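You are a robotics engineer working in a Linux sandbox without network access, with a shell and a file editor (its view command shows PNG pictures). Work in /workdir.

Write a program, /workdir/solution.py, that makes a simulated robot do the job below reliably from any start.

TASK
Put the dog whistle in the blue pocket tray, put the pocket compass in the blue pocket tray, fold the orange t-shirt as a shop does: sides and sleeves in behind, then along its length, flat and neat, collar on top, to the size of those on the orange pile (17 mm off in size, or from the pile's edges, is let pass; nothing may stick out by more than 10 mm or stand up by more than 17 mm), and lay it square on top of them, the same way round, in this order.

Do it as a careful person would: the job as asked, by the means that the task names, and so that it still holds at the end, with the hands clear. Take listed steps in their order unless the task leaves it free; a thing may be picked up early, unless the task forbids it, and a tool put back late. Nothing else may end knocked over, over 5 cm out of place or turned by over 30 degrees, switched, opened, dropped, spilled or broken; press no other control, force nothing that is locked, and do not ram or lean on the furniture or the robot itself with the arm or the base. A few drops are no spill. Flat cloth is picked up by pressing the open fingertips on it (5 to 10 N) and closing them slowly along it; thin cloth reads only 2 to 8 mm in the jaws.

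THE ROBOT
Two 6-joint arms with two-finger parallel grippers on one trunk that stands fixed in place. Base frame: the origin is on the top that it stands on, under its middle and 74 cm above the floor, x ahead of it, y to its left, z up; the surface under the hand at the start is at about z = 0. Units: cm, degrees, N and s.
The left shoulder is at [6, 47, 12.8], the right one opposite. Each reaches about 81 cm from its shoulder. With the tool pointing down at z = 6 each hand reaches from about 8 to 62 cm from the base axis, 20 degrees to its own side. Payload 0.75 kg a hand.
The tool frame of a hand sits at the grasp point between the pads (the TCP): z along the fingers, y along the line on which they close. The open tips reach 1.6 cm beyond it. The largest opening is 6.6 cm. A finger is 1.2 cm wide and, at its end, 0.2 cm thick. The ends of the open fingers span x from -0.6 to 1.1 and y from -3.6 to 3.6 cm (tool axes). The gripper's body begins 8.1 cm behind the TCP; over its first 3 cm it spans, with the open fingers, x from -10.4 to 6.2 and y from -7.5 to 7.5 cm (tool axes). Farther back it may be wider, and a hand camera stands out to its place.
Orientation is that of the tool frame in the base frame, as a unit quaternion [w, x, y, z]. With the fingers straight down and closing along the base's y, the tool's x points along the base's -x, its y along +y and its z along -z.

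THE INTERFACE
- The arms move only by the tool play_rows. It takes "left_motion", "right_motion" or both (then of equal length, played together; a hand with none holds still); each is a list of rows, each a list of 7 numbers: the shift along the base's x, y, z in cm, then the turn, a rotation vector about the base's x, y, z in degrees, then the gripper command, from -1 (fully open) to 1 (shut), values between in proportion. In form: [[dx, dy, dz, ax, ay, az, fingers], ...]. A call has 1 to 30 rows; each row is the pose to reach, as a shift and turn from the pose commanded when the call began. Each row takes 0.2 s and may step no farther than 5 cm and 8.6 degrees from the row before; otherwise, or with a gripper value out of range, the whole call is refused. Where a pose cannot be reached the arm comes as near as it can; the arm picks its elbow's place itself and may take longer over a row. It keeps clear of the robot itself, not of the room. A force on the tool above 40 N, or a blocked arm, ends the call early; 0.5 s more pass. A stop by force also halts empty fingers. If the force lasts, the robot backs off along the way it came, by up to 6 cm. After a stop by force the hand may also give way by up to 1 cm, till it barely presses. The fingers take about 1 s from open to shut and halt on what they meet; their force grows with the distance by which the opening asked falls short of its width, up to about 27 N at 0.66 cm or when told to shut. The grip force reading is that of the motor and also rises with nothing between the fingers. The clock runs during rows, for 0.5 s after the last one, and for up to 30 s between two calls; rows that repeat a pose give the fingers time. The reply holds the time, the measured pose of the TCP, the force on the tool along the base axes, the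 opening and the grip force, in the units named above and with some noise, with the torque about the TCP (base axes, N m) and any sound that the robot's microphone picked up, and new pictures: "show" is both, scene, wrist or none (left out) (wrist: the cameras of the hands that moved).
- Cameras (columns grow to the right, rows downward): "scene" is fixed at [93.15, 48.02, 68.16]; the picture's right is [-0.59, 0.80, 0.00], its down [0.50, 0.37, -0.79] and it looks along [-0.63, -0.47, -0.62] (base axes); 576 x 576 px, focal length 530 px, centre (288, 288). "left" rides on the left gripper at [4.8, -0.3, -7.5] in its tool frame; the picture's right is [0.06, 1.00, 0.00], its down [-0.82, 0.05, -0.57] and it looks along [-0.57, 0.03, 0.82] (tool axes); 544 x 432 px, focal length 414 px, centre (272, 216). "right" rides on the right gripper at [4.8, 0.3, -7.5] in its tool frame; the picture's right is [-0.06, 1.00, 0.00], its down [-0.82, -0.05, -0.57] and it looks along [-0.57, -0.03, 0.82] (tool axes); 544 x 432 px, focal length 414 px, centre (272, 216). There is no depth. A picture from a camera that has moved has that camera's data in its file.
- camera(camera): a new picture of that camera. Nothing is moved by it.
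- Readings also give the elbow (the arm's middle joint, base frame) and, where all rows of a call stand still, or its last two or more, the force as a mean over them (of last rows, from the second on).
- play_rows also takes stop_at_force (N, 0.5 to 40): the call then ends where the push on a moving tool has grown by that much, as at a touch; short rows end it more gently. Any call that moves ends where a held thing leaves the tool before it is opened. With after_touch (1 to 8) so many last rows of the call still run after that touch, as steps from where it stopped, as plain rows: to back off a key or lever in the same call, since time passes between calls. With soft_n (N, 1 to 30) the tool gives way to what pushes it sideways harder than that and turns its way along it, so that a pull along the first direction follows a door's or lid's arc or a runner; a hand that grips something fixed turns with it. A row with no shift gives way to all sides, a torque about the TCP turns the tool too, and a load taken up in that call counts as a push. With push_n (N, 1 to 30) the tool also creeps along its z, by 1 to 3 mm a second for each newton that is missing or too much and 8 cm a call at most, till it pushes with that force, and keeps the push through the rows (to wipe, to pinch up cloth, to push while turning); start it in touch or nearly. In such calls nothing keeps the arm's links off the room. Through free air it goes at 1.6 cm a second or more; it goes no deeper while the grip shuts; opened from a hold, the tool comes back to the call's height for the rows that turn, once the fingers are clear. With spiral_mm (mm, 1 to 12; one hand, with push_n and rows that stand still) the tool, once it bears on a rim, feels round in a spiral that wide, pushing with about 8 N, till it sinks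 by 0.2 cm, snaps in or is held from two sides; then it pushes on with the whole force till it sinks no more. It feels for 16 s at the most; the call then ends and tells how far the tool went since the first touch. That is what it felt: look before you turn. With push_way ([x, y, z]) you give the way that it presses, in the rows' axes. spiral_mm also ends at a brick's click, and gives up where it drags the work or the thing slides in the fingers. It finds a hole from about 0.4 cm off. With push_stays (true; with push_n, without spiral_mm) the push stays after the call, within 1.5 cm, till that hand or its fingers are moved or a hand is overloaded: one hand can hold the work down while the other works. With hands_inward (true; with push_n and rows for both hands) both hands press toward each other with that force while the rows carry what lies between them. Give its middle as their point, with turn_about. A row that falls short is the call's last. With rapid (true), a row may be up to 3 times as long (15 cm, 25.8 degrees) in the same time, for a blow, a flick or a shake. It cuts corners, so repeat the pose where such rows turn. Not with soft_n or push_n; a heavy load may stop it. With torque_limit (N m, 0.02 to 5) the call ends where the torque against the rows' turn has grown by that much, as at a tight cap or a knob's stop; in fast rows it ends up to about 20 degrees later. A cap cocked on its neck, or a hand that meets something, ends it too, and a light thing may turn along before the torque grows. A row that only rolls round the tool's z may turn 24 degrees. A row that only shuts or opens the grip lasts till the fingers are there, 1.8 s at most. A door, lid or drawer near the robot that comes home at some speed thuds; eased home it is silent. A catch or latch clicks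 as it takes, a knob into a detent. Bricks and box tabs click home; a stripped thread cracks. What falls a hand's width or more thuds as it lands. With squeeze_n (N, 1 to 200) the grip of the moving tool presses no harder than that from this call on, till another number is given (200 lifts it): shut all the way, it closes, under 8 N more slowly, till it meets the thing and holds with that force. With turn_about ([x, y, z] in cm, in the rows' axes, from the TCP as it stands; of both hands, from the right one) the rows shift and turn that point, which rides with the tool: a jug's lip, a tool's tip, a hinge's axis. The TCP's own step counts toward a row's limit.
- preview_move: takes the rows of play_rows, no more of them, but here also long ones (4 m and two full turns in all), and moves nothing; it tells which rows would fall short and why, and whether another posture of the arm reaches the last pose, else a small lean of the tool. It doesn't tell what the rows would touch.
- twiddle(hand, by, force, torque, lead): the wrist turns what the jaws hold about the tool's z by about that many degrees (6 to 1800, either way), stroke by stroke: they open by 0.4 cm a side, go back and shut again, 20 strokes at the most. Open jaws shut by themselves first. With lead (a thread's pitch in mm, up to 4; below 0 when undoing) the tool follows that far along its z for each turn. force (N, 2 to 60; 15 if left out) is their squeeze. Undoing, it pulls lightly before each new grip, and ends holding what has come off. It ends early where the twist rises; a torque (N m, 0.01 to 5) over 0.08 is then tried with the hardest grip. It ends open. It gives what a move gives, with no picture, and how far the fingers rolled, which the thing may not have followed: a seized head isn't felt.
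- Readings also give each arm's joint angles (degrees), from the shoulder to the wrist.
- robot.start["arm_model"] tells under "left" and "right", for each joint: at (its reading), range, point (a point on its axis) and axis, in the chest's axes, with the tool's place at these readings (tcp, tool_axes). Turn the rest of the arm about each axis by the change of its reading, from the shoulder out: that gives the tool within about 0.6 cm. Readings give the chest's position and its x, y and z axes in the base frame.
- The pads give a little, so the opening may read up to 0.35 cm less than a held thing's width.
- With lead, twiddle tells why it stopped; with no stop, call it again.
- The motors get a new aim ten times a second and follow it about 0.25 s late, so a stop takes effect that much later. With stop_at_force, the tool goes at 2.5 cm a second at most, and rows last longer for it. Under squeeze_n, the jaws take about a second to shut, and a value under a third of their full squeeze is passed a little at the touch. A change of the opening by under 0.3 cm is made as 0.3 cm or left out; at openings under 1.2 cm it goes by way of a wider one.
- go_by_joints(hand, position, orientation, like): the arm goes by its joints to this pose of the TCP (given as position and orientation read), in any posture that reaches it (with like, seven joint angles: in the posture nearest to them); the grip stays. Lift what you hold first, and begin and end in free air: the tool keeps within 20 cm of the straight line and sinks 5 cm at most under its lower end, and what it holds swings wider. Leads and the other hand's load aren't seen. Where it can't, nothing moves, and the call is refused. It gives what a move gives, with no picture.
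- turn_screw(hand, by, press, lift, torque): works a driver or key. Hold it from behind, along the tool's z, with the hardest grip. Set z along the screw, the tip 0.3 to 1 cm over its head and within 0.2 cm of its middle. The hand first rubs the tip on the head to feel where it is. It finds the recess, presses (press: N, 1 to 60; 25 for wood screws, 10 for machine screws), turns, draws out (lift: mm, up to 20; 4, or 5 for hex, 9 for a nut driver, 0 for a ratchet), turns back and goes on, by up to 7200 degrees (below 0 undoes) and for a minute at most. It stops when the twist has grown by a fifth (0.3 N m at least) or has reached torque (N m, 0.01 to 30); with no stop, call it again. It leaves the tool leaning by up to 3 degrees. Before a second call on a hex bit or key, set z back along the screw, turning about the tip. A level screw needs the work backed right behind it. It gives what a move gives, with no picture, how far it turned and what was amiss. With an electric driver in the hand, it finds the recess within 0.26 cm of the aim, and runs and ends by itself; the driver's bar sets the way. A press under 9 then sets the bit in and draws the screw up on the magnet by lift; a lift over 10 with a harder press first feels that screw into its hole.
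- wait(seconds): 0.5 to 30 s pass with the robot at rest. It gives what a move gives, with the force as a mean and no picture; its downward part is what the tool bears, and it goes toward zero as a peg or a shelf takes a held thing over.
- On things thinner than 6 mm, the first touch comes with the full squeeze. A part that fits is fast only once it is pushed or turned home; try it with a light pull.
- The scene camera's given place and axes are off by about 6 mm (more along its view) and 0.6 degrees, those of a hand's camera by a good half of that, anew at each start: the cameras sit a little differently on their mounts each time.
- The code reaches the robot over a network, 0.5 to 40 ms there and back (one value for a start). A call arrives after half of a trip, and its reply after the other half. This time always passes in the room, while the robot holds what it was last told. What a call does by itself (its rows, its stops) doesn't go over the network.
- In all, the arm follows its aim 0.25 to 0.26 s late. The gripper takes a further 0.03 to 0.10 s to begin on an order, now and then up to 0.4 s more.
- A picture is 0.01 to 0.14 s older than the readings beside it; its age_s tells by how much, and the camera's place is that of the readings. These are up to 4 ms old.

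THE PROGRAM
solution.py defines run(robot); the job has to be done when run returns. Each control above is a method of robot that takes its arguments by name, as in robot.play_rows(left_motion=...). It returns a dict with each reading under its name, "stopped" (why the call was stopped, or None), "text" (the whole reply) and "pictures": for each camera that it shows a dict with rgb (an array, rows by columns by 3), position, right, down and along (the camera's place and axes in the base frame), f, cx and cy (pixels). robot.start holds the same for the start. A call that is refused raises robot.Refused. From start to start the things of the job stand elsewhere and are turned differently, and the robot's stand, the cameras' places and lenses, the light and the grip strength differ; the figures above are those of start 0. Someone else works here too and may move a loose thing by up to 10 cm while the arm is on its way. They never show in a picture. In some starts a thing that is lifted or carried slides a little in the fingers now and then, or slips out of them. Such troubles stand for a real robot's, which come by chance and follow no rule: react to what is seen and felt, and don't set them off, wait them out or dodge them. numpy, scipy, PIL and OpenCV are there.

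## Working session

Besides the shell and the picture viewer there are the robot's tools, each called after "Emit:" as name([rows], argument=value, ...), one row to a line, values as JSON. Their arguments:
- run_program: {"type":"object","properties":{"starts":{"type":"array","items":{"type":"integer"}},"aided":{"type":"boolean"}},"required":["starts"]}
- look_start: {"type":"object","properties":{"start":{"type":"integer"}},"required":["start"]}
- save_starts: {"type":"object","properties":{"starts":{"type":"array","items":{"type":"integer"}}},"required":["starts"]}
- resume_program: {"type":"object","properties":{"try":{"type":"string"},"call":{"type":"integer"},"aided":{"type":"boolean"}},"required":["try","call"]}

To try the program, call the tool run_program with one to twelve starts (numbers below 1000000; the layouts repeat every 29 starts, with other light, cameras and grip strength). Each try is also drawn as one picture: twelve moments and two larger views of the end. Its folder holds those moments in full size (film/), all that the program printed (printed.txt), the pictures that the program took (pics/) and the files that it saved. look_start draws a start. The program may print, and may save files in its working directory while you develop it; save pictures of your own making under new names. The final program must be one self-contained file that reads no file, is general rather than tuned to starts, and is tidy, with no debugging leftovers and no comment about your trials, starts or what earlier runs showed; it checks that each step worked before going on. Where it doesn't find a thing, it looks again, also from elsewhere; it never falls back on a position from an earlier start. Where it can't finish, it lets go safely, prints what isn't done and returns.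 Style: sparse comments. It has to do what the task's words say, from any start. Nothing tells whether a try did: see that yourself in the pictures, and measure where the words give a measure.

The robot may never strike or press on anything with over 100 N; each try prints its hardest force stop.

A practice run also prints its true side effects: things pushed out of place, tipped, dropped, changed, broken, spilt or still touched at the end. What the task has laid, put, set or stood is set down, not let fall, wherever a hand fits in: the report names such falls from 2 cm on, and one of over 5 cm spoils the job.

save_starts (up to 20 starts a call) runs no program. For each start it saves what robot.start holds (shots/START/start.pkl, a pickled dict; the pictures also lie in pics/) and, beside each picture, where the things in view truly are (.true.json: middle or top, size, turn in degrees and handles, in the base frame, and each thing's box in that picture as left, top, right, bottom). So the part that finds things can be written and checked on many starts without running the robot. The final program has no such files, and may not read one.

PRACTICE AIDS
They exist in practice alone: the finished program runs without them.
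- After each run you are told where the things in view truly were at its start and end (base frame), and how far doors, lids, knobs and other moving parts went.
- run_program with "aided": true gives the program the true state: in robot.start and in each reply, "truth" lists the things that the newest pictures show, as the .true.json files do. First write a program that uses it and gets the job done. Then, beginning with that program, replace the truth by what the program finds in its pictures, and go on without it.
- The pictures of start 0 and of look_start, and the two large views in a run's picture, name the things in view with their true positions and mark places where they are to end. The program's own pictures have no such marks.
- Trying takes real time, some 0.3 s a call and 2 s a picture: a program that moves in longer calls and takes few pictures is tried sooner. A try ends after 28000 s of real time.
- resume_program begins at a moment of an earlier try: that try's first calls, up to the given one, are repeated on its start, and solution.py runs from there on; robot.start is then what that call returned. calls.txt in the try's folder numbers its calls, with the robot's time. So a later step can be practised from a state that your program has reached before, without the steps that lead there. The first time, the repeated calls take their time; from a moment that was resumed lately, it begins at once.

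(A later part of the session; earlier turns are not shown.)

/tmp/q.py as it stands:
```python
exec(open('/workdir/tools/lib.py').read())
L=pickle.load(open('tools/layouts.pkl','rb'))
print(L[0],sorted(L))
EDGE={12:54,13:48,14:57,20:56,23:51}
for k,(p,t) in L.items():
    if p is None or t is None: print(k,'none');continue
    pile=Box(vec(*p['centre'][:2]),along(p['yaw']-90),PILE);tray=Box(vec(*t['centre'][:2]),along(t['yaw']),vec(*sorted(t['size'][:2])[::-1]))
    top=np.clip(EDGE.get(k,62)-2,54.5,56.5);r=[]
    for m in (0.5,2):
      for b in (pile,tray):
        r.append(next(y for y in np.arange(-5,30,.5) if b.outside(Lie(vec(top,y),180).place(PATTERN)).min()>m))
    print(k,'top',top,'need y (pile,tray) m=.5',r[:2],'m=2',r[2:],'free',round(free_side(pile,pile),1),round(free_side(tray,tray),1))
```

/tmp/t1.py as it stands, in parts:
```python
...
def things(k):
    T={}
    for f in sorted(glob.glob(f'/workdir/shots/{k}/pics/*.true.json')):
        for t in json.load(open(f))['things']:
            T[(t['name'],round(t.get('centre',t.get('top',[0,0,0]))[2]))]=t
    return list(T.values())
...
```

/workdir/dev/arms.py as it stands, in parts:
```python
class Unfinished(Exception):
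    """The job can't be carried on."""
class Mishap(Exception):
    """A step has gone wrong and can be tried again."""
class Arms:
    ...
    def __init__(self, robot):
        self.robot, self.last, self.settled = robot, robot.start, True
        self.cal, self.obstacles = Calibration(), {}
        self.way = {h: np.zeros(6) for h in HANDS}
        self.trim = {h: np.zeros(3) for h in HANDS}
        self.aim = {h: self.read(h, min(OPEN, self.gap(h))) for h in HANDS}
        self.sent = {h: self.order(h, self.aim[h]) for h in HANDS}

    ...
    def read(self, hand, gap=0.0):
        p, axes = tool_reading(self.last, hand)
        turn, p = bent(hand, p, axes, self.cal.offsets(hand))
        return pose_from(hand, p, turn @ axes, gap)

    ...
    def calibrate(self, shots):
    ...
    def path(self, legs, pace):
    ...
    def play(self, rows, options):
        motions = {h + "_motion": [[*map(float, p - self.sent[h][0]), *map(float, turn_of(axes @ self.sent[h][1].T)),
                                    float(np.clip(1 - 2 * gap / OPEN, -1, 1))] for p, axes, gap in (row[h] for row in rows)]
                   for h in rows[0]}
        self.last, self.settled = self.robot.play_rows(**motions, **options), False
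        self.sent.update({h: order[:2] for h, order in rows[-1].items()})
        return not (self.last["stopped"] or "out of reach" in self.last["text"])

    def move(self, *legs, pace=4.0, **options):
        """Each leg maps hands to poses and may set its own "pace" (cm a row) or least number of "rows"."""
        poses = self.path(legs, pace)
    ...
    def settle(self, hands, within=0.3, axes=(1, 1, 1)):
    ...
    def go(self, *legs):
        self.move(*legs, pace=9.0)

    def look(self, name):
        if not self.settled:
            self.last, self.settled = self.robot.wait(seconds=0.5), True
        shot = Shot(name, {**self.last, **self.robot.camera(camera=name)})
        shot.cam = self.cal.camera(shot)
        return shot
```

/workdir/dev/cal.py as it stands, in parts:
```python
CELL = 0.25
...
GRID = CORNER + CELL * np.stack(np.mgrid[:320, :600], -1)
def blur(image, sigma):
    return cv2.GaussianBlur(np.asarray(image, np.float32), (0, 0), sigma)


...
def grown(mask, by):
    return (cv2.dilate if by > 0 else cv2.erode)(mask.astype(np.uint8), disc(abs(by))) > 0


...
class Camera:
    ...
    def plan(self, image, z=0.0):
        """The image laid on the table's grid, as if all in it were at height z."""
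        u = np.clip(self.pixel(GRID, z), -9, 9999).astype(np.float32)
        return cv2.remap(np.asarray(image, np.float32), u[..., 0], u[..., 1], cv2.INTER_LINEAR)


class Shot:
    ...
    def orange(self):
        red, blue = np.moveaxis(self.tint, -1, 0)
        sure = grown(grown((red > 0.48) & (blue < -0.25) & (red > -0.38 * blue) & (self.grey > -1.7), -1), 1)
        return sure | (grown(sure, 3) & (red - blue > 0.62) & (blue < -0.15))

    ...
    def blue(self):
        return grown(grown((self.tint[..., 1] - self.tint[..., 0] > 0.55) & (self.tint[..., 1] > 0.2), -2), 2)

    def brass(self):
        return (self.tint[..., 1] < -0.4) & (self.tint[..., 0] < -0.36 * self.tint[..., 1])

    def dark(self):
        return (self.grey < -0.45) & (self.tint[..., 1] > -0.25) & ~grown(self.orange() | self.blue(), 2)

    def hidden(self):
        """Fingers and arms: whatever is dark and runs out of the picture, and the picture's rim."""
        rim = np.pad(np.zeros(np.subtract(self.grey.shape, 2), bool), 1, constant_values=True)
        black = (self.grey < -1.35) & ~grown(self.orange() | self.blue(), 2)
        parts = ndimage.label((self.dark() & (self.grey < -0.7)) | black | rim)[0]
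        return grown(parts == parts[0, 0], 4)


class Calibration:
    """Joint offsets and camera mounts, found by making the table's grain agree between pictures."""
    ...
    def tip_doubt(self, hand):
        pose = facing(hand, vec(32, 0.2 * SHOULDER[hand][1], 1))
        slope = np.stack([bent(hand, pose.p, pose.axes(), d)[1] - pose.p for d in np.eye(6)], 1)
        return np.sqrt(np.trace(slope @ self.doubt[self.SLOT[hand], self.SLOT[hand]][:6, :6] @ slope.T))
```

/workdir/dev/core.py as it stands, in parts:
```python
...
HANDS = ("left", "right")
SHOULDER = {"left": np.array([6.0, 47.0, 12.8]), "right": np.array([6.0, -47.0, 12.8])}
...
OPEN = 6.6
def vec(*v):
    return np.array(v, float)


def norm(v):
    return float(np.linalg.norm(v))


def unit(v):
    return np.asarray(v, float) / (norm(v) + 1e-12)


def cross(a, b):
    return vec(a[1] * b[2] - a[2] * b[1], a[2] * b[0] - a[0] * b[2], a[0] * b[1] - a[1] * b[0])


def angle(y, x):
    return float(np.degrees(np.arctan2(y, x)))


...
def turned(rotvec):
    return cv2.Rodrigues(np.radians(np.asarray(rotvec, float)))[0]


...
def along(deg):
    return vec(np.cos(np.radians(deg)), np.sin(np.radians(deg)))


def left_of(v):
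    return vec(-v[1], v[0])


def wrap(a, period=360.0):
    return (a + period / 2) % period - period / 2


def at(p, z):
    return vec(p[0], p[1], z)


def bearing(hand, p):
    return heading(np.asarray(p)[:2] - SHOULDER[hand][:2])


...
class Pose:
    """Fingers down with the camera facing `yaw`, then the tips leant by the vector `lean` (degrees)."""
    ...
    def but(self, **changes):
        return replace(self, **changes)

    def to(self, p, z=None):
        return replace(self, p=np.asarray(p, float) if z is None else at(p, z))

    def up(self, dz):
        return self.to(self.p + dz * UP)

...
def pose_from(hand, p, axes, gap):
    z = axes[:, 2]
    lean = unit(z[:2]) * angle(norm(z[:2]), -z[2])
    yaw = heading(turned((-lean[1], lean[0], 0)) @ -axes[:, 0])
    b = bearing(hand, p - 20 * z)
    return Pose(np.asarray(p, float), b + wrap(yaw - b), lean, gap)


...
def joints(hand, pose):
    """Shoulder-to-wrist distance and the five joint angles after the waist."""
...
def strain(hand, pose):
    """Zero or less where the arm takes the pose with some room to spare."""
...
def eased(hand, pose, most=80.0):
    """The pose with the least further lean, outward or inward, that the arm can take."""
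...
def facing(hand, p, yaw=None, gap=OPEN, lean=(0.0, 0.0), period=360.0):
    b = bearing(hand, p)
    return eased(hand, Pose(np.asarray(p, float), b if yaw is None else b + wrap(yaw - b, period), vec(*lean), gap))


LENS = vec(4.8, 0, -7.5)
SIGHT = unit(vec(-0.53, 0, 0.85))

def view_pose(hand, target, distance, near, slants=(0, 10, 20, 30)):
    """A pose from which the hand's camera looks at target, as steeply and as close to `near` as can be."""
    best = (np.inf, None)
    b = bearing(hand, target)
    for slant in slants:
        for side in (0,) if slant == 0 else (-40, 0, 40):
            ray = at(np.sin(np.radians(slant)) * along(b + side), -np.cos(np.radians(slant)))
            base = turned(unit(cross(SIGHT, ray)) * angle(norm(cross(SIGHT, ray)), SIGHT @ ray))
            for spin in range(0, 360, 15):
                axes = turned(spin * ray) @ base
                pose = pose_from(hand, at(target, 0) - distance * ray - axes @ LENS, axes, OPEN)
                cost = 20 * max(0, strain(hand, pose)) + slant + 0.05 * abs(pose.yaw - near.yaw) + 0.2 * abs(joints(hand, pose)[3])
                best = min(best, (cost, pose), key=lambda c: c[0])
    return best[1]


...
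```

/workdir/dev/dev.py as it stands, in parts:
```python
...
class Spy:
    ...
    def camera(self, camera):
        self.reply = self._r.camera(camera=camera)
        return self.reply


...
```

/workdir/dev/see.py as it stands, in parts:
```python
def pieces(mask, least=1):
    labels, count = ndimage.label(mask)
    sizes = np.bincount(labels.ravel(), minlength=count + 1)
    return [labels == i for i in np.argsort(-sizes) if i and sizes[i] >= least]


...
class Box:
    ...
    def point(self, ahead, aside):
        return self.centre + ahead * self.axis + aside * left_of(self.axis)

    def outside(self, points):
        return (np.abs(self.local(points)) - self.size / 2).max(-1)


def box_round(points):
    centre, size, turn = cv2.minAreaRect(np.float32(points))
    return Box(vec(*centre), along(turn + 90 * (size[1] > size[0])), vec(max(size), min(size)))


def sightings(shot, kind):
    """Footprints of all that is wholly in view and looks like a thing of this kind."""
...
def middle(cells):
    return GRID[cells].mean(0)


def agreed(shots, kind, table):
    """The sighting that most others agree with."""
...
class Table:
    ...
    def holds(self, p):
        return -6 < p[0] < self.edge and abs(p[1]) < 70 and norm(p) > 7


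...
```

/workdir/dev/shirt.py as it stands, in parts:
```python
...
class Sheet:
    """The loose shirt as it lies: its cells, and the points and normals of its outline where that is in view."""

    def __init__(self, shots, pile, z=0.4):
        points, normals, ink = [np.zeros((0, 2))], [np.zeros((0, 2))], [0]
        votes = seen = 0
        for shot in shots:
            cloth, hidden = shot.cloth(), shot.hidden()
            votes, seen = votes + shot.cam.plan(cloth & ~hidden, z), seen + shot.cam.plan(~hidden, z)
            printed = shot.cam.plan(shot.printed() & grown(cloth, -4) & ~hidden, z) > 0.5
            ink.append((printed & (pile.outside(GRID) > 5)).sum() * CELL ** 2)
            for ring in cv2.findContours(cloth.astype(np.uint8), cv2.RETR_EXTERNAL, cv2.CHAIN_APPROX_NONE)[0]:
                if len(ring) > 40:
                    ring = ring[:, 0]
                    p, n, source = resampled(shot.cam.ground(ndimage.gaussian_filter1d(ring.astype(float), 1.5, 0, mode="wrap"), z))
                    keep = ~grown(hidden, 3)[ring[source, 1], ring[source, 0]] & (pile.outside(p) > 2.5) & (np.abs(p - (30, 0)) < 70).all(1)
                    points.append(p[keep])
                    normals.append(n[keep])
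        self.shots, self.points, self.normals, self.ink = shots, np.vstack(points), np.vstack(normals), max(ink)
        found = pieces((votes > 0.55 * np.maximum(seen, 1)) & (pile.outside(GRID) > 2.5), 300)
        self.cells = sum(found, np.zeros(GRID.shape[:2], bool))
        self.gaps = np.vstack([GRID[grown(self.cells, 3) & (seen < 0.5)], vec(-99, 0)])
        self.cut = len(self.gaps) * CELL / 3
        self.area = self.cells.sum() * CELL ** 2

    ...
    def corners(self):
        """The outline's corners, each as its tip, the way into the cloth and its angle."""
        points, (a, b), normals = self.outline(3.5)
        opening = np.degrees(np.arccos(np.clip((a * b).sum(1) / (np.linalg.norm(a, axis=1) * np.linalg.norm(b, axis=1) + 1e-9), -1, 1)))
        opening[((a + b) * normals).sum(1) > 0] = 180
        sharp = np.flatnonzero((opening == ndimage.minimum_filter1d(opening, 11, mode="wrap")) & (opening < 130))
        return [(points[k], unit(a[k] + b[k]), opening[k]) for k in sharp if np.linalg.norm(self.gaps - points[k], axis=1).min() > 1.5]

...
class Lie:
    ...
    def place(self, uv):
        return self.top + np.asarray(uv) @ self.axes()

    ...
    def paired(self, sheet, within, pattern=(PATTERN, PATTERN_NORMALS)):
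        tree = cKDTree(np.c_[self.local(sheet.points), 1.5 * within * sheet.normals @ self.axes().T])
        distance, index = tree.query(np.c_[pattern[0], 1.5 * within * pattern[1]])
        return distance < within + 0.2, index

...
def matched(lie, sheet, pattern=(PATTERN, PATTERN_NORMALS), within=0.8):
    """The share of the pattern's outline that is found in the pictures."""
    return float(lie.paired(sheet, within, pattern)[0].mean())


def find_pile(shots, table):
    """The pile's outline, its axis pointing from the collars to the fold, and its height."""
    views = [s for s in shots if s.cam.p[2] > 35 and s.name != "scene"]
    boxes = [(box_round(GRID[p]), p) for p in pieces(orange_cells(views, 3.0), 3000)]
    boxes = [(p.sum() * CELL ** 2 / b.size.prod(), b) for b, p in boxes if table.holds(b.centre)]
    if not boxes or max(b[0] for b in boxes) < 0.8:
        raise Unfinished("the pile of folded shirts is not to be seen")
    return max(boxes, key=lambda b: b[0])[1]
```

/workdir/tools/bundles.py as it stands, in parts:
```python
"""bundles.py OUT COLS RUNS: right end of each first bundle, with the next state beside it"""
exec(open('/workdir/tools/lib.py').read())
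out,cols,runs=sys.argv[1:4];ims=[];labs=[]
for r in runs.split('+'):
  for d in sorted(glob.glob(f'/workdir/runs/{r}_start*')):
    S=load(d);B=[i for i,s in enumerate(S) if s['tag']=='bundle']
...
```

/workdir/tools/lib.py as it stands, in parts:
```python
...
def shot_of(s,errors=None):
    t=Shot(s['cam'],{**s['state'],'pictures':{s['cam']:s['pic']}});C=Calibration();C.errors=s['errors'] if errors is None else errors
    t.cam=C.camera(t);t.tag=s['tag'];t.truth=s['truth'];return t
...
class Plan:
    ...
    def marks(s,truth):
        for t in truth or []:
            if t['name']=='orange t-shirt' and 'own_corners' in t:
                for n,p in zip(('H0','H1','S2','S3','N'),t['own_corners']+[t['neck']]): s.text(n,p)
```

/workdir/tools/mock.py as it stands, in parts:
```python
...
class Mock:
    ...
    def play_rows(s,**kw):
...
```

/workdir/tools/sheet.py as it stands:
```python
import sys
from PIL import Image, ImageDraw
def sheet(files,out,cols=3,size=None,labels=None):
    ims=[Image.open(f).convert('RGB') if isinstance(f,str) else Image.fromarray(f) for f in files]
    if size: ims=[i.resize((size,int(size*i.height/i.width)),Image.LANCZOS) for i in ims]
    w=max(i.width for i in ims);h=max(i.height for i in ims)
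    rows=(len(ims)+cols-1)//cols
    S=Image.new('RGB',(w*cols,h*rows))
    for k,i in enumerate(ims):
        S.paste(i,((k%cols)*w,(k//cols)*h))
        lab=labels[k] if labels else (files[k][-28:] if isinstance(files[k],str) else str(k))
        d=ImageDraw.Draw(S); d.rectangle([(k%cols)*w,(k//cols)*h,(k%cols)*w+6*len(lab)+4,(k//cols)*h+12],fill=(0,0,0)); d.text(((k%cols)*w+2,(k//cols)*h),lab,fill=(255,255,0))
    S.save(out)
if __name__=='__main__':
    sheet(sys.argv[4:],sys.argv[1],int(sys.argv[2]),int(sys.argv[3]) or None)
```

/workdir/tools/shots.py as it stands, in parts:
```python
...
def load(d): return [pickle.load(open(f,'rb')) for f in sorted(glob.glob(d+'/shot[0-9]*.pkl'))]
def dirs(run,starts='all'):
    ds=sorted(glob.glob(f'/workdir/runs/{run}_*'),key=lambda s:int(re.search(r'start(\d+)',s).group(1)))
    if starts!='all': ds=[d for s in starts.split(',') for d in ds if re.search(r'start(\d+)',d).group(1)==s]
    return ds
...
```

```bash
cd /workdir; export OMP_NUM_THREADS=1; sed -i 's/^    pile=Box(vec.*/    pile,tray=Box(**p),Box(**t)/; s/^print(L.*//' /tmp/q.py; python3 /tmp/q.py
```

```text
0 top 56.5 need y (pile,tray) m=.5 [np.float64(1.0), np.float64(3.0)] m=2 [np.float64(3.0), np.float64(6.0)] free -15.6 -16.4
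1 none
2 top 56.5 need y (pile,tray) m=.5 [np.float64(-1.0), np.float64(-5.0)] m=2 [np.float64(1.0), np.float64(-2.0)] free -20.0 -23.1
3 top 56.5 need y (pile,tray) m=.5 [np.float64(-5.0), np.float64(-5.0)] m=2 [np.float64(-5.0), np.float64(-5.0)] free -36.5 -37.6
4 none
5 top 56.5 need y (pile,tray) m=.5 [np.float64(1.0), np.float64(2.0)] m=2 [np.float64(3.0), np.float64(5.0)] free -15.6 -14.0
6 top 56.5 need y (pile,tray) m=.5 [np.float64(1.5), np.float64(10.0)] m=2 [np.float64(3.0), np.float64(11.5)] free -15.3 -14.9
7 top 56.5 need y (pile,tray) m=.5 [np.float64(2.5), np.float64(-0.5)] m=2 [np.float64(4.5), np.float64(3.5)] free -14.3 -18.4
8 top 56.5 need y (pile,tray) m=.5 [np.float64(0.5), np.float64(-2.5)] m=2 [np.float64(2.0), np.float64(1.5)] free -19.2 -24.0
9 top 56.5 need y (pile,tray) m=.5 [np.float64(2.0), np.float64(6.5)] m=2 [np.float64(3.5), np.float64(8.0)] free -14.7 -16.2
10 top 56.5 need y (pile,tray) m=.5 [np.float64(-0.5), np.float64(1.5)] m=2 [np.float64(2.5), np.float64(3.0)] free -16.9 -22.2
11 top 56.5 need y (pile,tray) m=.5 [np.float64(8.0), np.float64(5.5)] m=2 [np.float64(10.5), np.float64(7.0)] free -13.3 -18.0
12 top 54.5 need y (pile,tray) m=.5 [np.float64(0.5), np.float64(9.0)] m=2 [np.float64(2.0), np.float64(11.5)] free -14.6 -16.3
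13 top 54.5 need y (pile,tray) m=.5 [np.float64(1.5), np.float64(-5.0)] m=2 [np.float64(3.0), np.float64(-5.0)] free -13.6 -29.2
14 top 55.0 need y (pile,tray) m=.5 [np.float64(5.5), np.float64(-3.0)] m=2 [np.float64(7.0), np.float64(-0.5)] free -10.1 -28.0
15 top 56.5 need y (pile,tray) m=.5 [np.float64(3.5), np.float64(0.5)] m=2 [np.float64(6.5), np.float64(4.5)] free -19.6 -19.1
16 top 56.5 need y (pile,tray) m=.5 [np.float64(1.0), np.float64(0.0)] m=2 [np.float64(2.5), np.float64(3.5)] free -15.4 -23.5
18 top 56.5 need y (pile,tray) m=.5 [np.float64(-2.5), np.float64(-4.0)] m=2 [np.float64(0.5), np.float64(0.0)] free -25.6 -24.2
19 none
20 top 54.5 need y (pile,tray) m=.5 [np.float64(5.5), np.float64(-0.5)] m=2 [np.float64(7.0), np.float64(2.5)] free -11.1 -20.7
21 top 56.5 need y (pile,tray) m=.5 [np.float64(7.5), np.float64(-1.0)] m=2 [np.float64(10.5), np.float64(2.5)] free -17.0 -19.9
22 top 56.5 need y (pile,tray) m=.5 [np.float64(7.5), np.float64(0.5)] m=2 [np.float64(10.0), np.float64(4.5)] free -15.1 -22.2
23 top 54.5 need y (pile,tray) m=.5 [np.float64(7.5), np.float64(11.5)] m=2 [np.float64(9.5), np.float64(14.5)] free -8.9 -12.9
24 top 56.5 need y (pile,tray) m=.5 [np.float64(-5.0), np.float64(-5.0)] m=2 [np.float64(-5.0), np.float64(-5.0)] free -42.4 -39.4
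25 top 56.5 need y (pile,tray) m=.5 [np.float64(8.0), np.float64(-3.0)] m=2 [np.float64(10.5), np.float64(0.5)] free -14.4 -24.5
26 top 56.5 need y (pile,tray) m=.5 [np.float64(9.0), np.float64(2.5)] m=2 [np.float64(11.5), np.float64(5.0)] free -13.6 -20.5
27 top 56.5 need y (pile,tray) m=.5 [np.float64(2.5), np.float64(-0.5)] m=2 [np.float64(4.5), np.float64(1.0)] free -14.0 -25.4
28 top 56.5 need y (pile,tray) m=.5 [np.float64(-5.0), np.float64(-5.0)] m=2 [np.float64(-5.0), np.float64(-5.0)] free -35.2 -36.9
```

Emit:
look_start(start=17)

```text
clock: 0.0
left_position: [30.75, 17.56, 28.99]
left_orientation: [-0.003, 0.0, 1.0, 0.004]
left_force: [-0.6, 0.1, 0.3]
left_wrist_torque: [0.0, -0.01, 0.0]
left_grip_width: 6.61
left_grip_force: 0.1
left_joint angles: [49.9, 6.9, 0.0, 69.4, 0.0, 104.2, 49.9]
left_elbow: [12.1, 39.71, 41.92]
right_position: [37.38, -65.63, 25.05]
right_orientation: [-0.016, 0.0, 1.0, 0.009]
right_force: [0.1, -0.1, -0.6]
right_wrist_torque: [0.03, -0.04, 0.02]
right_grip_width: 6.61
right_grip_force: 0.1
right_joint angles: [-30.6, 2.6, 0.0, 82.5, -0.1, 97.0, -30.7]
right_elbow: [12.31, -50.71, 42.52]
chest position: [0.02, 0.0, 12.79]
chest axes: [[1.0, 0.0, 0.0], [0.0, 1.0, 0.0], [0.0, 0.0, 1.0]]
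pictures: runs/021_start17/pics/000_scene.png, runs/021_start17/pics/000_right.png, runs/021_start17/pics/000_left.png
```

```bash
cd /workdir; export OMP_NUM_THREADS=1; python3 tools/sheet.py view/a.png 3 500 runs/021_start17/pics/000_scene.png runs/021_start17/pics/000_right.png runs/021_start17/pics/000_left.png
```

```text
(no output)
```

View /workdir/view/a.png

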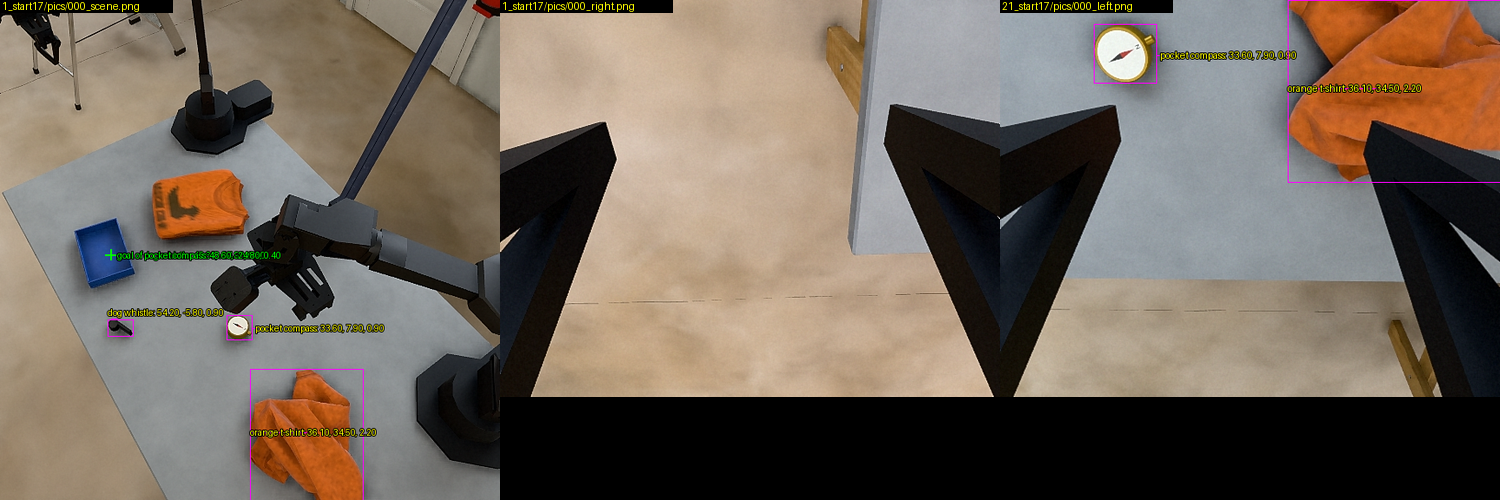

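```bash
cd /workdir; export OMP_NUM_THREADS=1; cat > /tmp/q.py <<'E'
exec(open('/workdir/tools/lib.py').read())
L=pickle.load(open('tools/layouts.pkl','rb'))
N=['H0','H1','S2','S3']
for r in ('013','014','019','020'):
  for d in sorted(glob.glob(f'/workdir/runs/{r}_start*')):
    k=int(d.split('start')[1]);S=load(d);pile=Box(**L[k][0]);out=d[-11:].replace('_start','/')+' '
    B=[s for s in S if s['tag']=='bundle']
    if not B: continue
    s=B[0];sh=Sheet([shot_of(s)],pile);T=[t for t in s['truth'] if t['name']=='orange t-shirt'][0];oc=np.array(T['own_corners'])[:,:2]
    C=sh.corners();g=vec(34,52)
    far=max(norm(c[0]-g) for c in C)
    for c in sorted(C,key=lambda c:-c[0][0]):
        if norm(c[0]-g)>far-8:
            dd=np.linalg.norm(oc-c[0],axis=1);out+=f"| {N[dd.argmin()]}{dd.min():.0f} x{c[0][0]:.0f} d{norm(c[0]-g)-far:.0f} a{c[2]:.0f} "
    print(out)
E
python3 /tmp/q.py; grep -h "^\* area" runs/0{13,14,19,20}_start*/log.txt | awk '{print $3, $(NF-2)}' | sort -n | awk '{printf "%s:%s ", $1,$2}'
```

```text
/013/0 | S33 x41 d0 a91 | H08 x31 d-2 a107 
013/10 | H00 x37 d-0 a70 | S32 x29 d0 a102 
013/11 | H00 x33 d0 a66 
013/16 | H01 x34 d0 a54 
013/21 | H01 x32 d0 a63 
013/22 | H13 x38 d-1 a121 | H05 x33 d0 a119 
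013/25 | H08 x45 d-4 a127 | S34 x31 d0 a109 
013/26 | S31 x43 d-1 a89 | H01 x25 d0 a79 
/013/5 | H03 x31 d0 a126 
/013/6 | H11 x38 d0 a126 | H05 x30 d-1 a125 
/014/0 | H02 x40 d-1 a98 | S31 x30 d-1 a100 | S34 x25 d0 a128 
014/11 | H00 x34 d0 a57 | S30 x26 d-2 a91 
014/16 | S32 x42 d-2 a95 | H01 x26 d0 a74 
014/21 | H01 x32 d0 a74 
014/22 | S35 x43 d0 a106 | H01 x29 d-5 a112 
014/25 | H00 x37 d-1 a69 | S31 x27 d0 a108 | S37 x24 d-5 a126 
014/26 | S32 x41 d0 a109 
/014/5 | H01 x32 d0 a63 
/014/6 | H05 x41 d0 a112 
/014/9 | H00 x42 d0 a63 | S30 x27 d-6 a86 
/019/0 | S33 x41 d0 a97 | H07 x33 d-2 a129 
019/10 | H01 x43 d0 a75 
019/11 | H00 x37 d0 a96 | S32 x30 d-1 a94 
019/16 | S32 x40 d-2 a94 | H00 x29 d0 a80 
/019/2 | H01 x42 d0 a56 | S31 x26 d-5 a77 
019/21 | H01 x40 d0 a74 
019/22 | S33 x42 d0 a108 | H07 x31 d-1 a115 
019/25 | S36 x42 d-1 a117 | H02 x33 d0 a121 | H06 x26 d-2 a104 
019/26 | H00 x31 d0 a94 
/019/5 | H00 x41 d0 a71 
/019/6 | H00 x42 d0 a52 
/019/9 | H01 x39 d-2 a111 | S31 x31 d0 a116 
/020/0 | S310 x43 d-6 a115 | S30 x36 d-0 a108 | H01 x29 d0 a75 
020/10 | H00 x33 d0 a71 
020/21 | S31 x37 d0 a106 | H01 x28 d-0 a69 
020/22 | S32 x40 d0 a95 | H01 x28 d-2 a71 
020/25 | S32 x37 d0 a94 | H01 x26 d-7 a81 
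020/26 | S30 x42 d-2 a105 | H01 x29 d0 a104 
/020/5 | S32 x38 d0 a104 
/020/7 | H06 x42 d-1 a113 | H01 x37 d0 a102 | S34 x27 d-4 a127 | S37 x23 d-7 a130 
/020/8 | S32 x40 d-3 a97 | H01 x27 d0 a94 
/020/9 | S32 x43 d0 a87 | H00 x26 d-0 a81 
341:0.21 341:0.21 342:0.21 342:0.22 343:0.21 343:0.22 344:0.21 344:0.21 344:0.21 344:0.22 344:0.22 344:0.22 345:0.21 345:0.21 346:0.21 346:0.21 346:0.21 346:0.21 347:0.21 347:0.21 347:0.21 347:0.22 348:0.21 348:0.21 348:0.21 348:0.21 348:0.22 348:0.22 349:0.22 349:0.22 356:0.21 357:0.21 357:0.21 358:0.21 358:0.22 359:0.22 359:0.22 360:0.21 360:0.21 360:0.22 361:0.21 361:0.21 458:0.23 482:0.22 537:0.27 541:0.25 558:0.24 594:0.27 610:0.25 612:0.3 621:0.24 624:0.26 683:0.35 720:0.36 738:0.37 746:0.41 812:0.42 823:0.43 836:0.38 838:0.35 853:0.5 864:0.46 868:0.4 900:0.43 900:0.44 900:0.44 901:0.43 902:0.44 912:0.53 915:0.46 915:0.52 916:0.5 917:0.53 926:0.47 927:0.5 929:0.54 929:0.55 938:0.44 954:0.52 958:0.51 968:0.5 974:0.4 982:0.45 985:0.44 987:0.5 996:0.4 1004:0.51 1016:0.57 1018:0.57 1020:0.47 1029:0.57 1033:0.58 1034:0.58 1035:0.52 1035:0.59 1038:0.57 1042:0.57 1043:0.57 1043:0.57 1046:0.57 1046:0.59 1049:0.58 1054:0.64 1055:0.53 1056:0.57 1063:0.55 1065:0.57 1066:0.57 1066:0.58 1066:0.58 1067:0.55 1067:0.57 1068:0.57 1069:0.52 1069:0.58 1072:0.57 1073:0.58 1074:0.57 1075:0.56 1078:0.57 1078:0.6 1081:0.54 1081:0.61 1090:0.58 1099:0.5 1100:0.56 1116:0.5 1130:0.68 1133:0.62 1143:0.65 1148:0.47 1149:0.5 1193:0.59 1193:0.62 1238:0.56 1244:0.57 1248:0.62 1284:0.65 1315:0.7 1387:0.74 
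```

```bash
cd /workdir; mkdir -p old; cp -r dev old/dev_020; cd dev; rm -f *_019.py *_014.py *_old.py e?.py e1?.py aid.py base.py kin.py
python3 - <<'E'
import re
s=open('core.py').read()
old=s[s.index('def view_pose'):]
new='''def view_pose(hand, target, distance, near, slants=(0, 10, 20, 30), sides=(-40, 0, 40)):
    """A pose from which the hand's camera looks at target, as steeply and as close to `near` as can be."""
    best = (np.inf, None)
    b = bearing(hand, target)
    for slant in slants:
        for side in (0,) if slant == 0 else sides:
            ray = at(np.sin(np.radians(slant)) * along(b + side), -np.cos(np.radians(slant)))
            base = turned(unit(cross(SIGHT, ray)) * angle(norm(cross(SIGHT, ray)), SIGHT @ ray))
            for spin in range(0, 360, 15):
                axes = turned(spin * ray) @ base
                pose = pose_from(hand, at(target, 0) - distance * ray - axes @ LENS, axes, OPEN)
                cost = 20 * max(0, strain(hand, pose)) + slant + 0.05 * abs(pose.yaw - near.yaw) + 0.2 * abs(joints(hand, pose)[3])
                best = min(best, (cost, pose), key=lambda c: c[0])
    return best[1]
'''
open('core.py','w').write(s.replace(old,new))
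s=open('arms.py').read()
s=s.replace('''        self.last, self.settled = self.robot.play_rows(**motions, **options), False
''','''        try:
            self.last, self.settled = self.robot.play_rows(**motions, **options), False
        except self.robot.Refused as refusal:
            self.aim = {h: self.read(h, self.aim[h].gap) for h in HANDS}
            raise Mishap(f"a move was refused ({refusal})")
''')
open('arms.py','w').write(s)
E
cat > things.py <<'E'


PARKED = {"left": vec(24, 42, 32), "right": vec(24, -40, 32)}
CARRY = 3.9
TRAY_TOP = 2.8


def other(hand):
    return HANDS[hand == "left"]


def parked(*hands):
    return {h: facing(h, PARKED[h]) for h in hands}


def above(hand, pose, height):
    return eased(hand, pose.up(height))


def raised(arms, hands, z):
    return {h: above(h, arms.aim[h], max(0, z - arms.aim[h].p[2])) for h in hands}


def survey(arms, hand, target, distance=60):
    arms.go(raised(arms, [hand], 16), {hand: view_pose(hand, target, distance, arms.aim[hand])})
    return arms.look(hand)


def first_look(arms):
    """Pictures from many postures, for the calibration and for finding the things."""
    shots = [Shot(name, arms.robot.start) for name in arms.robot.start["pictures"]]
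    rng = np.random.default_rng(0)
    stations = [((22, 17, 20), 70), ((42, 17, 22), -100), ((30, 16, 24), -10)]
    for attempt in range(3):
        for (x, y, z), roll in stations:
            spots = {h: vec(x, y * side, z) for h, side in zip(HANDS, (1, -1))}
            arms.go({h: facing(h, p, bearing(h, p) + roll * np.sign(p[1])) for h, p in spots.items()})
            shots += [arms.look(h) for h in HANDS]
        if attempt == 0:
            arms.go({h: view_pose(h, vec(30, 30 * side), 58, arms.aim[h]) for h, side in zip(HANDS, (1, -1))})
            shots += [arms.look(name) for name in (*HANDS, "scene")]
            for h in HANDS:
                shots.append(survey(arms, h, vec(34, 0), 56))
                arms.go(parked(h))
        arms.calibrate(shots)
        if max(arms.cal.tip_doubt(h) for h in HANDS) < 0.35:
            break
        stations = [(rng.uniform((18, 15, 18), (42, 20, 30)), rng.uniform(-100, 100)) for _ in range(3)]
    return shots


def search(arms, kind, table):
    for spot in ((36, -8), (36, -34), (46, -20), (24, 10), (46, 12), (46, -46), (16, -12)):
        cells = agreed([survey(arms, "right", vec(*spot), 52)], kind, table)
        if cells is not None:
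            return cells
    raise Unfinished(f"the {kind} is not to be seen")


def close_look(arms, kind, guess, table):
    """Looks at the thing from near by, and searches for it if it has gone."""
    for _ in range(3):
        if guess is None:
            guess = middle(search(arms, kind, table))
        for distance in (42, 52) if kind == "tray" else (27, 38):
            shot = survey(arms, "right", guess, distance)
            found = [c for c in sightings(shot, kind) if table.holds(middle(c))]
            if found:
                return shot, min(found, key=lambda c: norm(middle(c) - guess))
        guess = None
    raise Unfinished(f"the {kind} is not to be seen from near by")


def square_lean(hand, p, yaw, gap):
    """The pose with the least lean that keeps both fingertips at one height."""
    poses = [Pose(p, yaw, lean * along(yaw), gap) for lean in sorted(range(-28, 49, 2), key=abs)]
    return min(poses, key=lambda q: max(0, strain(hand, q)))


def clutter(shot, cells):
    """The places of whatever else lies round a thing."""
    busy = shot.cam.plan((shot.dark() | shot.brass() | shot.blue() | shot.orange()) & ~shot.hidden(), 1.0) > 0.5
    return np.vstack([GRID[busy & ~grown(cells, 5)], vec(-99, 0)])


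def grasp_for(hand, shot, cells):
    depth = blur(ndimage.distance_transform_edt(cells), 1)
    centre = GRID[depth > depth.max() - 0.5].mean(0)
    own, others = GRID[cells] - centre, clutter(shot, cells) - centre
    best = (np.inf, None)
    for roll in range(-90, 91, 10):
        yaw = bearing(hand, centre) + roll
        across = left_of(along(yaw))
        span = (own @ across)[np.abs(own @ along(yaw)) < 1.1]
        gap = min(OPEN, np.ptp(span) + 2.4)
        pose = square_lean(hand, at(centre, 1.9), yaw, gap)
        crowd = ((np.abs(others @ along(yaw)) < 1.6) & (np.abs(others @ across) < gap / 2 + 1.2)).sum()
        cost = np.ptp(span) + 0.1 * crowd + max(0, strain(hand, pose)) + 0.03 * norm(pose.lean) + 0.003 * abs(roll)
        best = min(best, (cost, pose), key=lambda b: b[0])
    return best[1]


def check_thing(arms, hand):
    if arms.gap(hand) < 0.25:
        raise Mishap("the hand is empty")


def pick_up(arms, hand, pose):
    arms.go(raised(arms, [hand], 14), {hand: above(hand, pose, 7)}, {hand: pose.up(2.6), "pace": 3})
    arms.settle([hand], 0.25, (1, 1, 0))
    arms.move({hand: pose, "rows": 2})
    arms.settle([hand], 0.3)
    shut = pose.but(gap=0)
    arms.move({hand: shut}, {hand: shut.up(CARRY), "rows": 2})
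    check_thing(arms, hand)


def set_down(arms, hand, pose, pile):
    """Carries the thing low over the table, round the pile, and lowers it to the pose."""
    start = arms.aim[hand]
    end = pose.to(pose.p, start.p[2])

    def cost(via):
        line = np.vstack([np.linspace(start.p, via.p, 12), np.linspace(via.p, end.p, 12)])[:, :2]
        return (norm(via.p - start.p) + norm(end.p - via.p) + 0.1 * norm(via.p - (start.p + end.p) / 2)
                + 2 * np.maximum(0, 6 - pile.outside(line)).sum() + 5 * max(0, strain(hand, via)))

    via = min((eased(hand, end.to((start.p + end.p) / 2 + at(shift, 0))) for shift in product(range(-12, 13, 3), repeat=2)), key=cost)
    arms.move({hand: via})
    arms.settle([hand], 0.4, (0, 0, 1))
    check_thing(arms, hand)
    arms.move({hand: end})
    arms.settle([hand], 0.3, (1, 1, 0))
    check_thing(arms, hand)
    arms.move({hand: pose, "rows": 3})
    arms.settle([hand], 0.4)
    loose = pose.but(gap=min(OPEN, arms.gap(hand) + 1.2))
    arms.move({hand: loose, "rows": 2}, {hand: above(hand, loose, 9)})


def place_in_tray(grasp, cells, width, tray, end):
    """The pose that has the held thing, and room for the fingers, at one end of the tray."""
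    best = (np.inf, None)
    for turn in range(-170, 171, 10):
        spin = turned((0, 0, turn))[:2, :2]
        lean = spin @ grasp.lean * min(1, 24 / (norm(grasp.lean) + 1e-6))
        fingers = np.outer((-1, 1), left_of(along(grasp.yaw))) * (width / 2 + 1.5)
        local = tray.local(np.vstack([GRID[cells] - grasp.p[:2], fingers]) @ spin.T + tray.centre)
        low, high = local.min(0), local.max(0)
        spot = tray.point(*(vec(end * tray.size[0] * 0.21, 0) - (low + high) / 2))
        pose = Pose(at(spot, grasp.p[2] + 0.5), grasp.yaw + turn, lean, 0)
        cost = (high - low)[0] + 2 * max(0, (high - low)[1] - tray.size[1] + 2) + max(0, strain("right", pose))
        best = min(best, (cost + 0.02 * abs(wrap(pose.yaw - bearing("right", spot))), pose), key=lambda b: b[0])
    return best[1]


def bring_nearer(arms, shot, cells, pile):
    """The left hand moves a thing that the right one can't reach; gives its new place."""
    grasp, others = grasp_for("left", shot, cells), clutter(shot, cells)
    poses = [grasp.but(p=at(spot, grasp.p[2]), gap=0) for spot in product(range(24, 50, 3), range(-9, 13, 3))]
    pose = min(poses, key=lambda q: max(0, strain("left", q)) + max(0, norm(q.p - SHOULDER["right"]) - 60) + 0.1 * norm(q.p - grasp.p)
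               + 3 * max(0, 7 - np.linalg.norm(others - q.p[:2], axis=1).min()))
    arms.go(parked("right"))
    pick_up(arms, "left", grasp)
    set_down(arms, "left", pose, pile)
    arms.go(parked("left"))
    return pose.p[:2]


def in_tray(shot, kind, tray):
    plain = np.abs(shot.tint).max(-1) < 0.25
    rim = plain & (shot.grey < -0.45) if kind == "whistle" else shot.brass()
    body = rim if kind == "whistle" else rim | (plain & (shot.grey > -0.1))
    beyond = tray.outside(GRID)
    inside = (shot.cam.plan(grown(body, -1), 1.5) > 0.5) & (beyond < 0)
    joined = ndimage.binary_propagation(inside, mask=inside | (shot.cam.plan(rim, 2.5) > 0.5))
    return inside.sum() * CELL ** 2 > (1.2 if kind == "whistle" else 7) and (joined & (beyond > 0.6)).sum() * CELL ** 2 < 0.6


def see_tray(arms, guess, table):
    shot, cells = close_look(arms, "tray", guess, table)
    tray = box_round(GRID[cells])
    return shot, replace(tray, axis=tray.axis * np.sign(tray.axis @ vec(0.2, 1)))


def open_hands(arms):
    """Lowers a thing that is still held, lets go and lifts both hands."""
    for h in HANDS:
        pose = arms.aim[h]
        if pose.gap == 0 and arms.gap(h) > 0.25 and pose.p[2] < 8:
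            arms.move({h: pose.to(pose.p, 2.2), "rows": 3}, stop_at_force=20)
        arms.move({h: arms.aim[h].but(gap=min(OPEN, max(pose.gap, arms.gap(h) + 1.2))), "rows": 2})
        arms.go(raised(arms, [h], 16))
    arms.go(parked("left"))


def stow(arms, kind, end, guess, tray, table, pile):
    """Puts a thing at one end of the tray; gives the tray as it was last seen."""
    for _ in range(7):
        try:
            shot, cells = close_look(arms, kind, guess, table)
            guess, grasp = middle(cells), grasp_for("right", shot, cells)
            if strain("right", grasp) > max(0, strain("left", grasp_for("left", shot, cells))):
                guess = bring_nearer(arms, shot, cells, pile)
                continue
            pick_up(arms, "right", grasp)
            set_down(arms, "right", place_in_tray(grasp, cells, arms.gap("right"), tray, end), pile)
        except Mishap:
            guess = arms.aim["right"].p[:2] if arms.aim["right"].p[2] < 12 else guess
            open_hands(arms)
        shot, tray = see_tray(arms, tray.centre, table)
        if in_tray(shot, kind, tray):
            return tray
    raise Unfinished(f"the {kind} could not be put in the tray")
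E
python3 - <<'E'
s=open('shirt.py').read()
s=s[:s.index('def find_pile')].rstrip()+'\n'
s=s.replace('''    def __init__(self, shots, pile, z=0.4):
''','''    def __init__(self, shots, pile, front, z=0.4):
''')
s=s.replace('''                    keep = ~grown(hidden, 3)[ring[source, 1], ring[source, 0]] & (pile.outside(p) > 2.5) & (np.abs(p - (30, 0)) < 70).all(1)
''','''                    keep = ~grown(hidden, 3)[ring[source, 1], ring[source, 0]] & (pile.outside(p) > 1.5) & (np.abs(p) < (front - 0.5, 70)).all(1)
''')
s=s.replace('''        self.shots, self.points, self.normals, self.ink = shots, np.vstack(points), np.vstack(normals), max(ink)
        found = pieces((votes > 0.55 * np.maximum(seen, 1)) & (pile.outside(GRID) > 2.5), 300)
''','''        self.points, self.normals, self.ink, self.front = np.vstack(points), np.vstack(normals), max(ink), front
        found = pieces((votes > 0.55 * np.maximum(seen, 1)) & (pile.outside(GRID) > 1.5) & (GRID[..., 0] < front + 2), 300)
''')
s=s.replace('''        self.gaps = np.vstack([GRID[grown(self.cells, 3) & (seen < 0.5)], vec(-99, 0)])
        self.cut = len(self.gaps) * CELL / 3
''','''        self.gaps = np.vstack([GRID[grown(self.cells, 3) & (seen < 0.5) & (GRID[..., 0] < front)], vec(-99, 0)])
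''')
s=s.replace('''    return float(lie.paired(sheet, within, pattern)[0].mean())
''','''    on_table = lie.place(pattern[0])[:, 0] < sheet.front - 1
    return float((lie.paired(sheet, within, pattern)[0] & on_table).sum() / max(on_table.sum(), 0.6 * len(on_table)))
''')
s=s.replace('''"""The share of the pattern's outline that is found in the pictures."""''','''"""The share of the pattern's outline, as far as it is on the table, that is found in the pictures."""''')
open('shirt.py','w').write(s)
E
cat > /tmp/q.py <<'E'
import os
os.chdir('/workdir')
for n in 'core cal arms see things shirt'.split(): exec(open(f'/workdir/dev/{n}.py').read())
import sys,glob,pickle;sys.path.insert(0,'tools')
from shots import load,dirs
def shot_of(s,errors=None):
    t=Shot(s['cam'],{**s['state'],'pictures':{s['cam']:s['pic']}});C=Calibration();C.errors=s['errors'] if errors is None else errors
    t.cam=C.camera(t);t.tag=s['tag'];t.truth=s['truth'];return t
for d in ['runs/010_start13','runs/010_start23','runs/010_start3','runs/020_start0','runs/020_start7']:
    S=load(d);e=[s for s in S if s['tag']=='stow'][0]['errors']
    print(d,Table([shot_of(s,e) for s in S if s['tag']=='cal']).edge)
for d in dirs('020','0,5,9,10,21,22,25,26,7,8'):
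    out=[]
    for s in load(d):
        if s['tag']!='stow': continue
        sh=shot_of(s);f=sightings(sh,'tray')
        if not f or sh.cam.p[2]<35: continue
        tray=box_round(GRID[f[0]]);T={t['name']:t for t in s['truth']}
        out.append(''.join((k[0].upper() if in_tray(sh,k,tray) else '-')+('1' if n in T and tray.outside(vec(*T[n]['centre'][:2]))<0 else '0') for k,n in(('whistle','dog whistle'),('compass','pocket compass'))))
    print(d,out)
E
OMP_NUM_THREADS=1 python3 /tmp/q.py
```

```text
Traceback (most recent call last):
  File "/tmp/q.py", line 11, in <module>
    print(d,Table([shot_of(s,e) for s in S if s['tag']=='cal']).edge)
                   ~~~~~~~^^^^^
  File "/tmp/q.py", line 7, in shot_of
    t=Shot(s['cam'],{**s['state'],'pictures':{s['cam']:s['pic']}});C=Calibration();C.errors=s['errors'] if errors is None else errors
  File "<string>", line 49, in __init__
NameError: name 'tool_reading' is not defined
```

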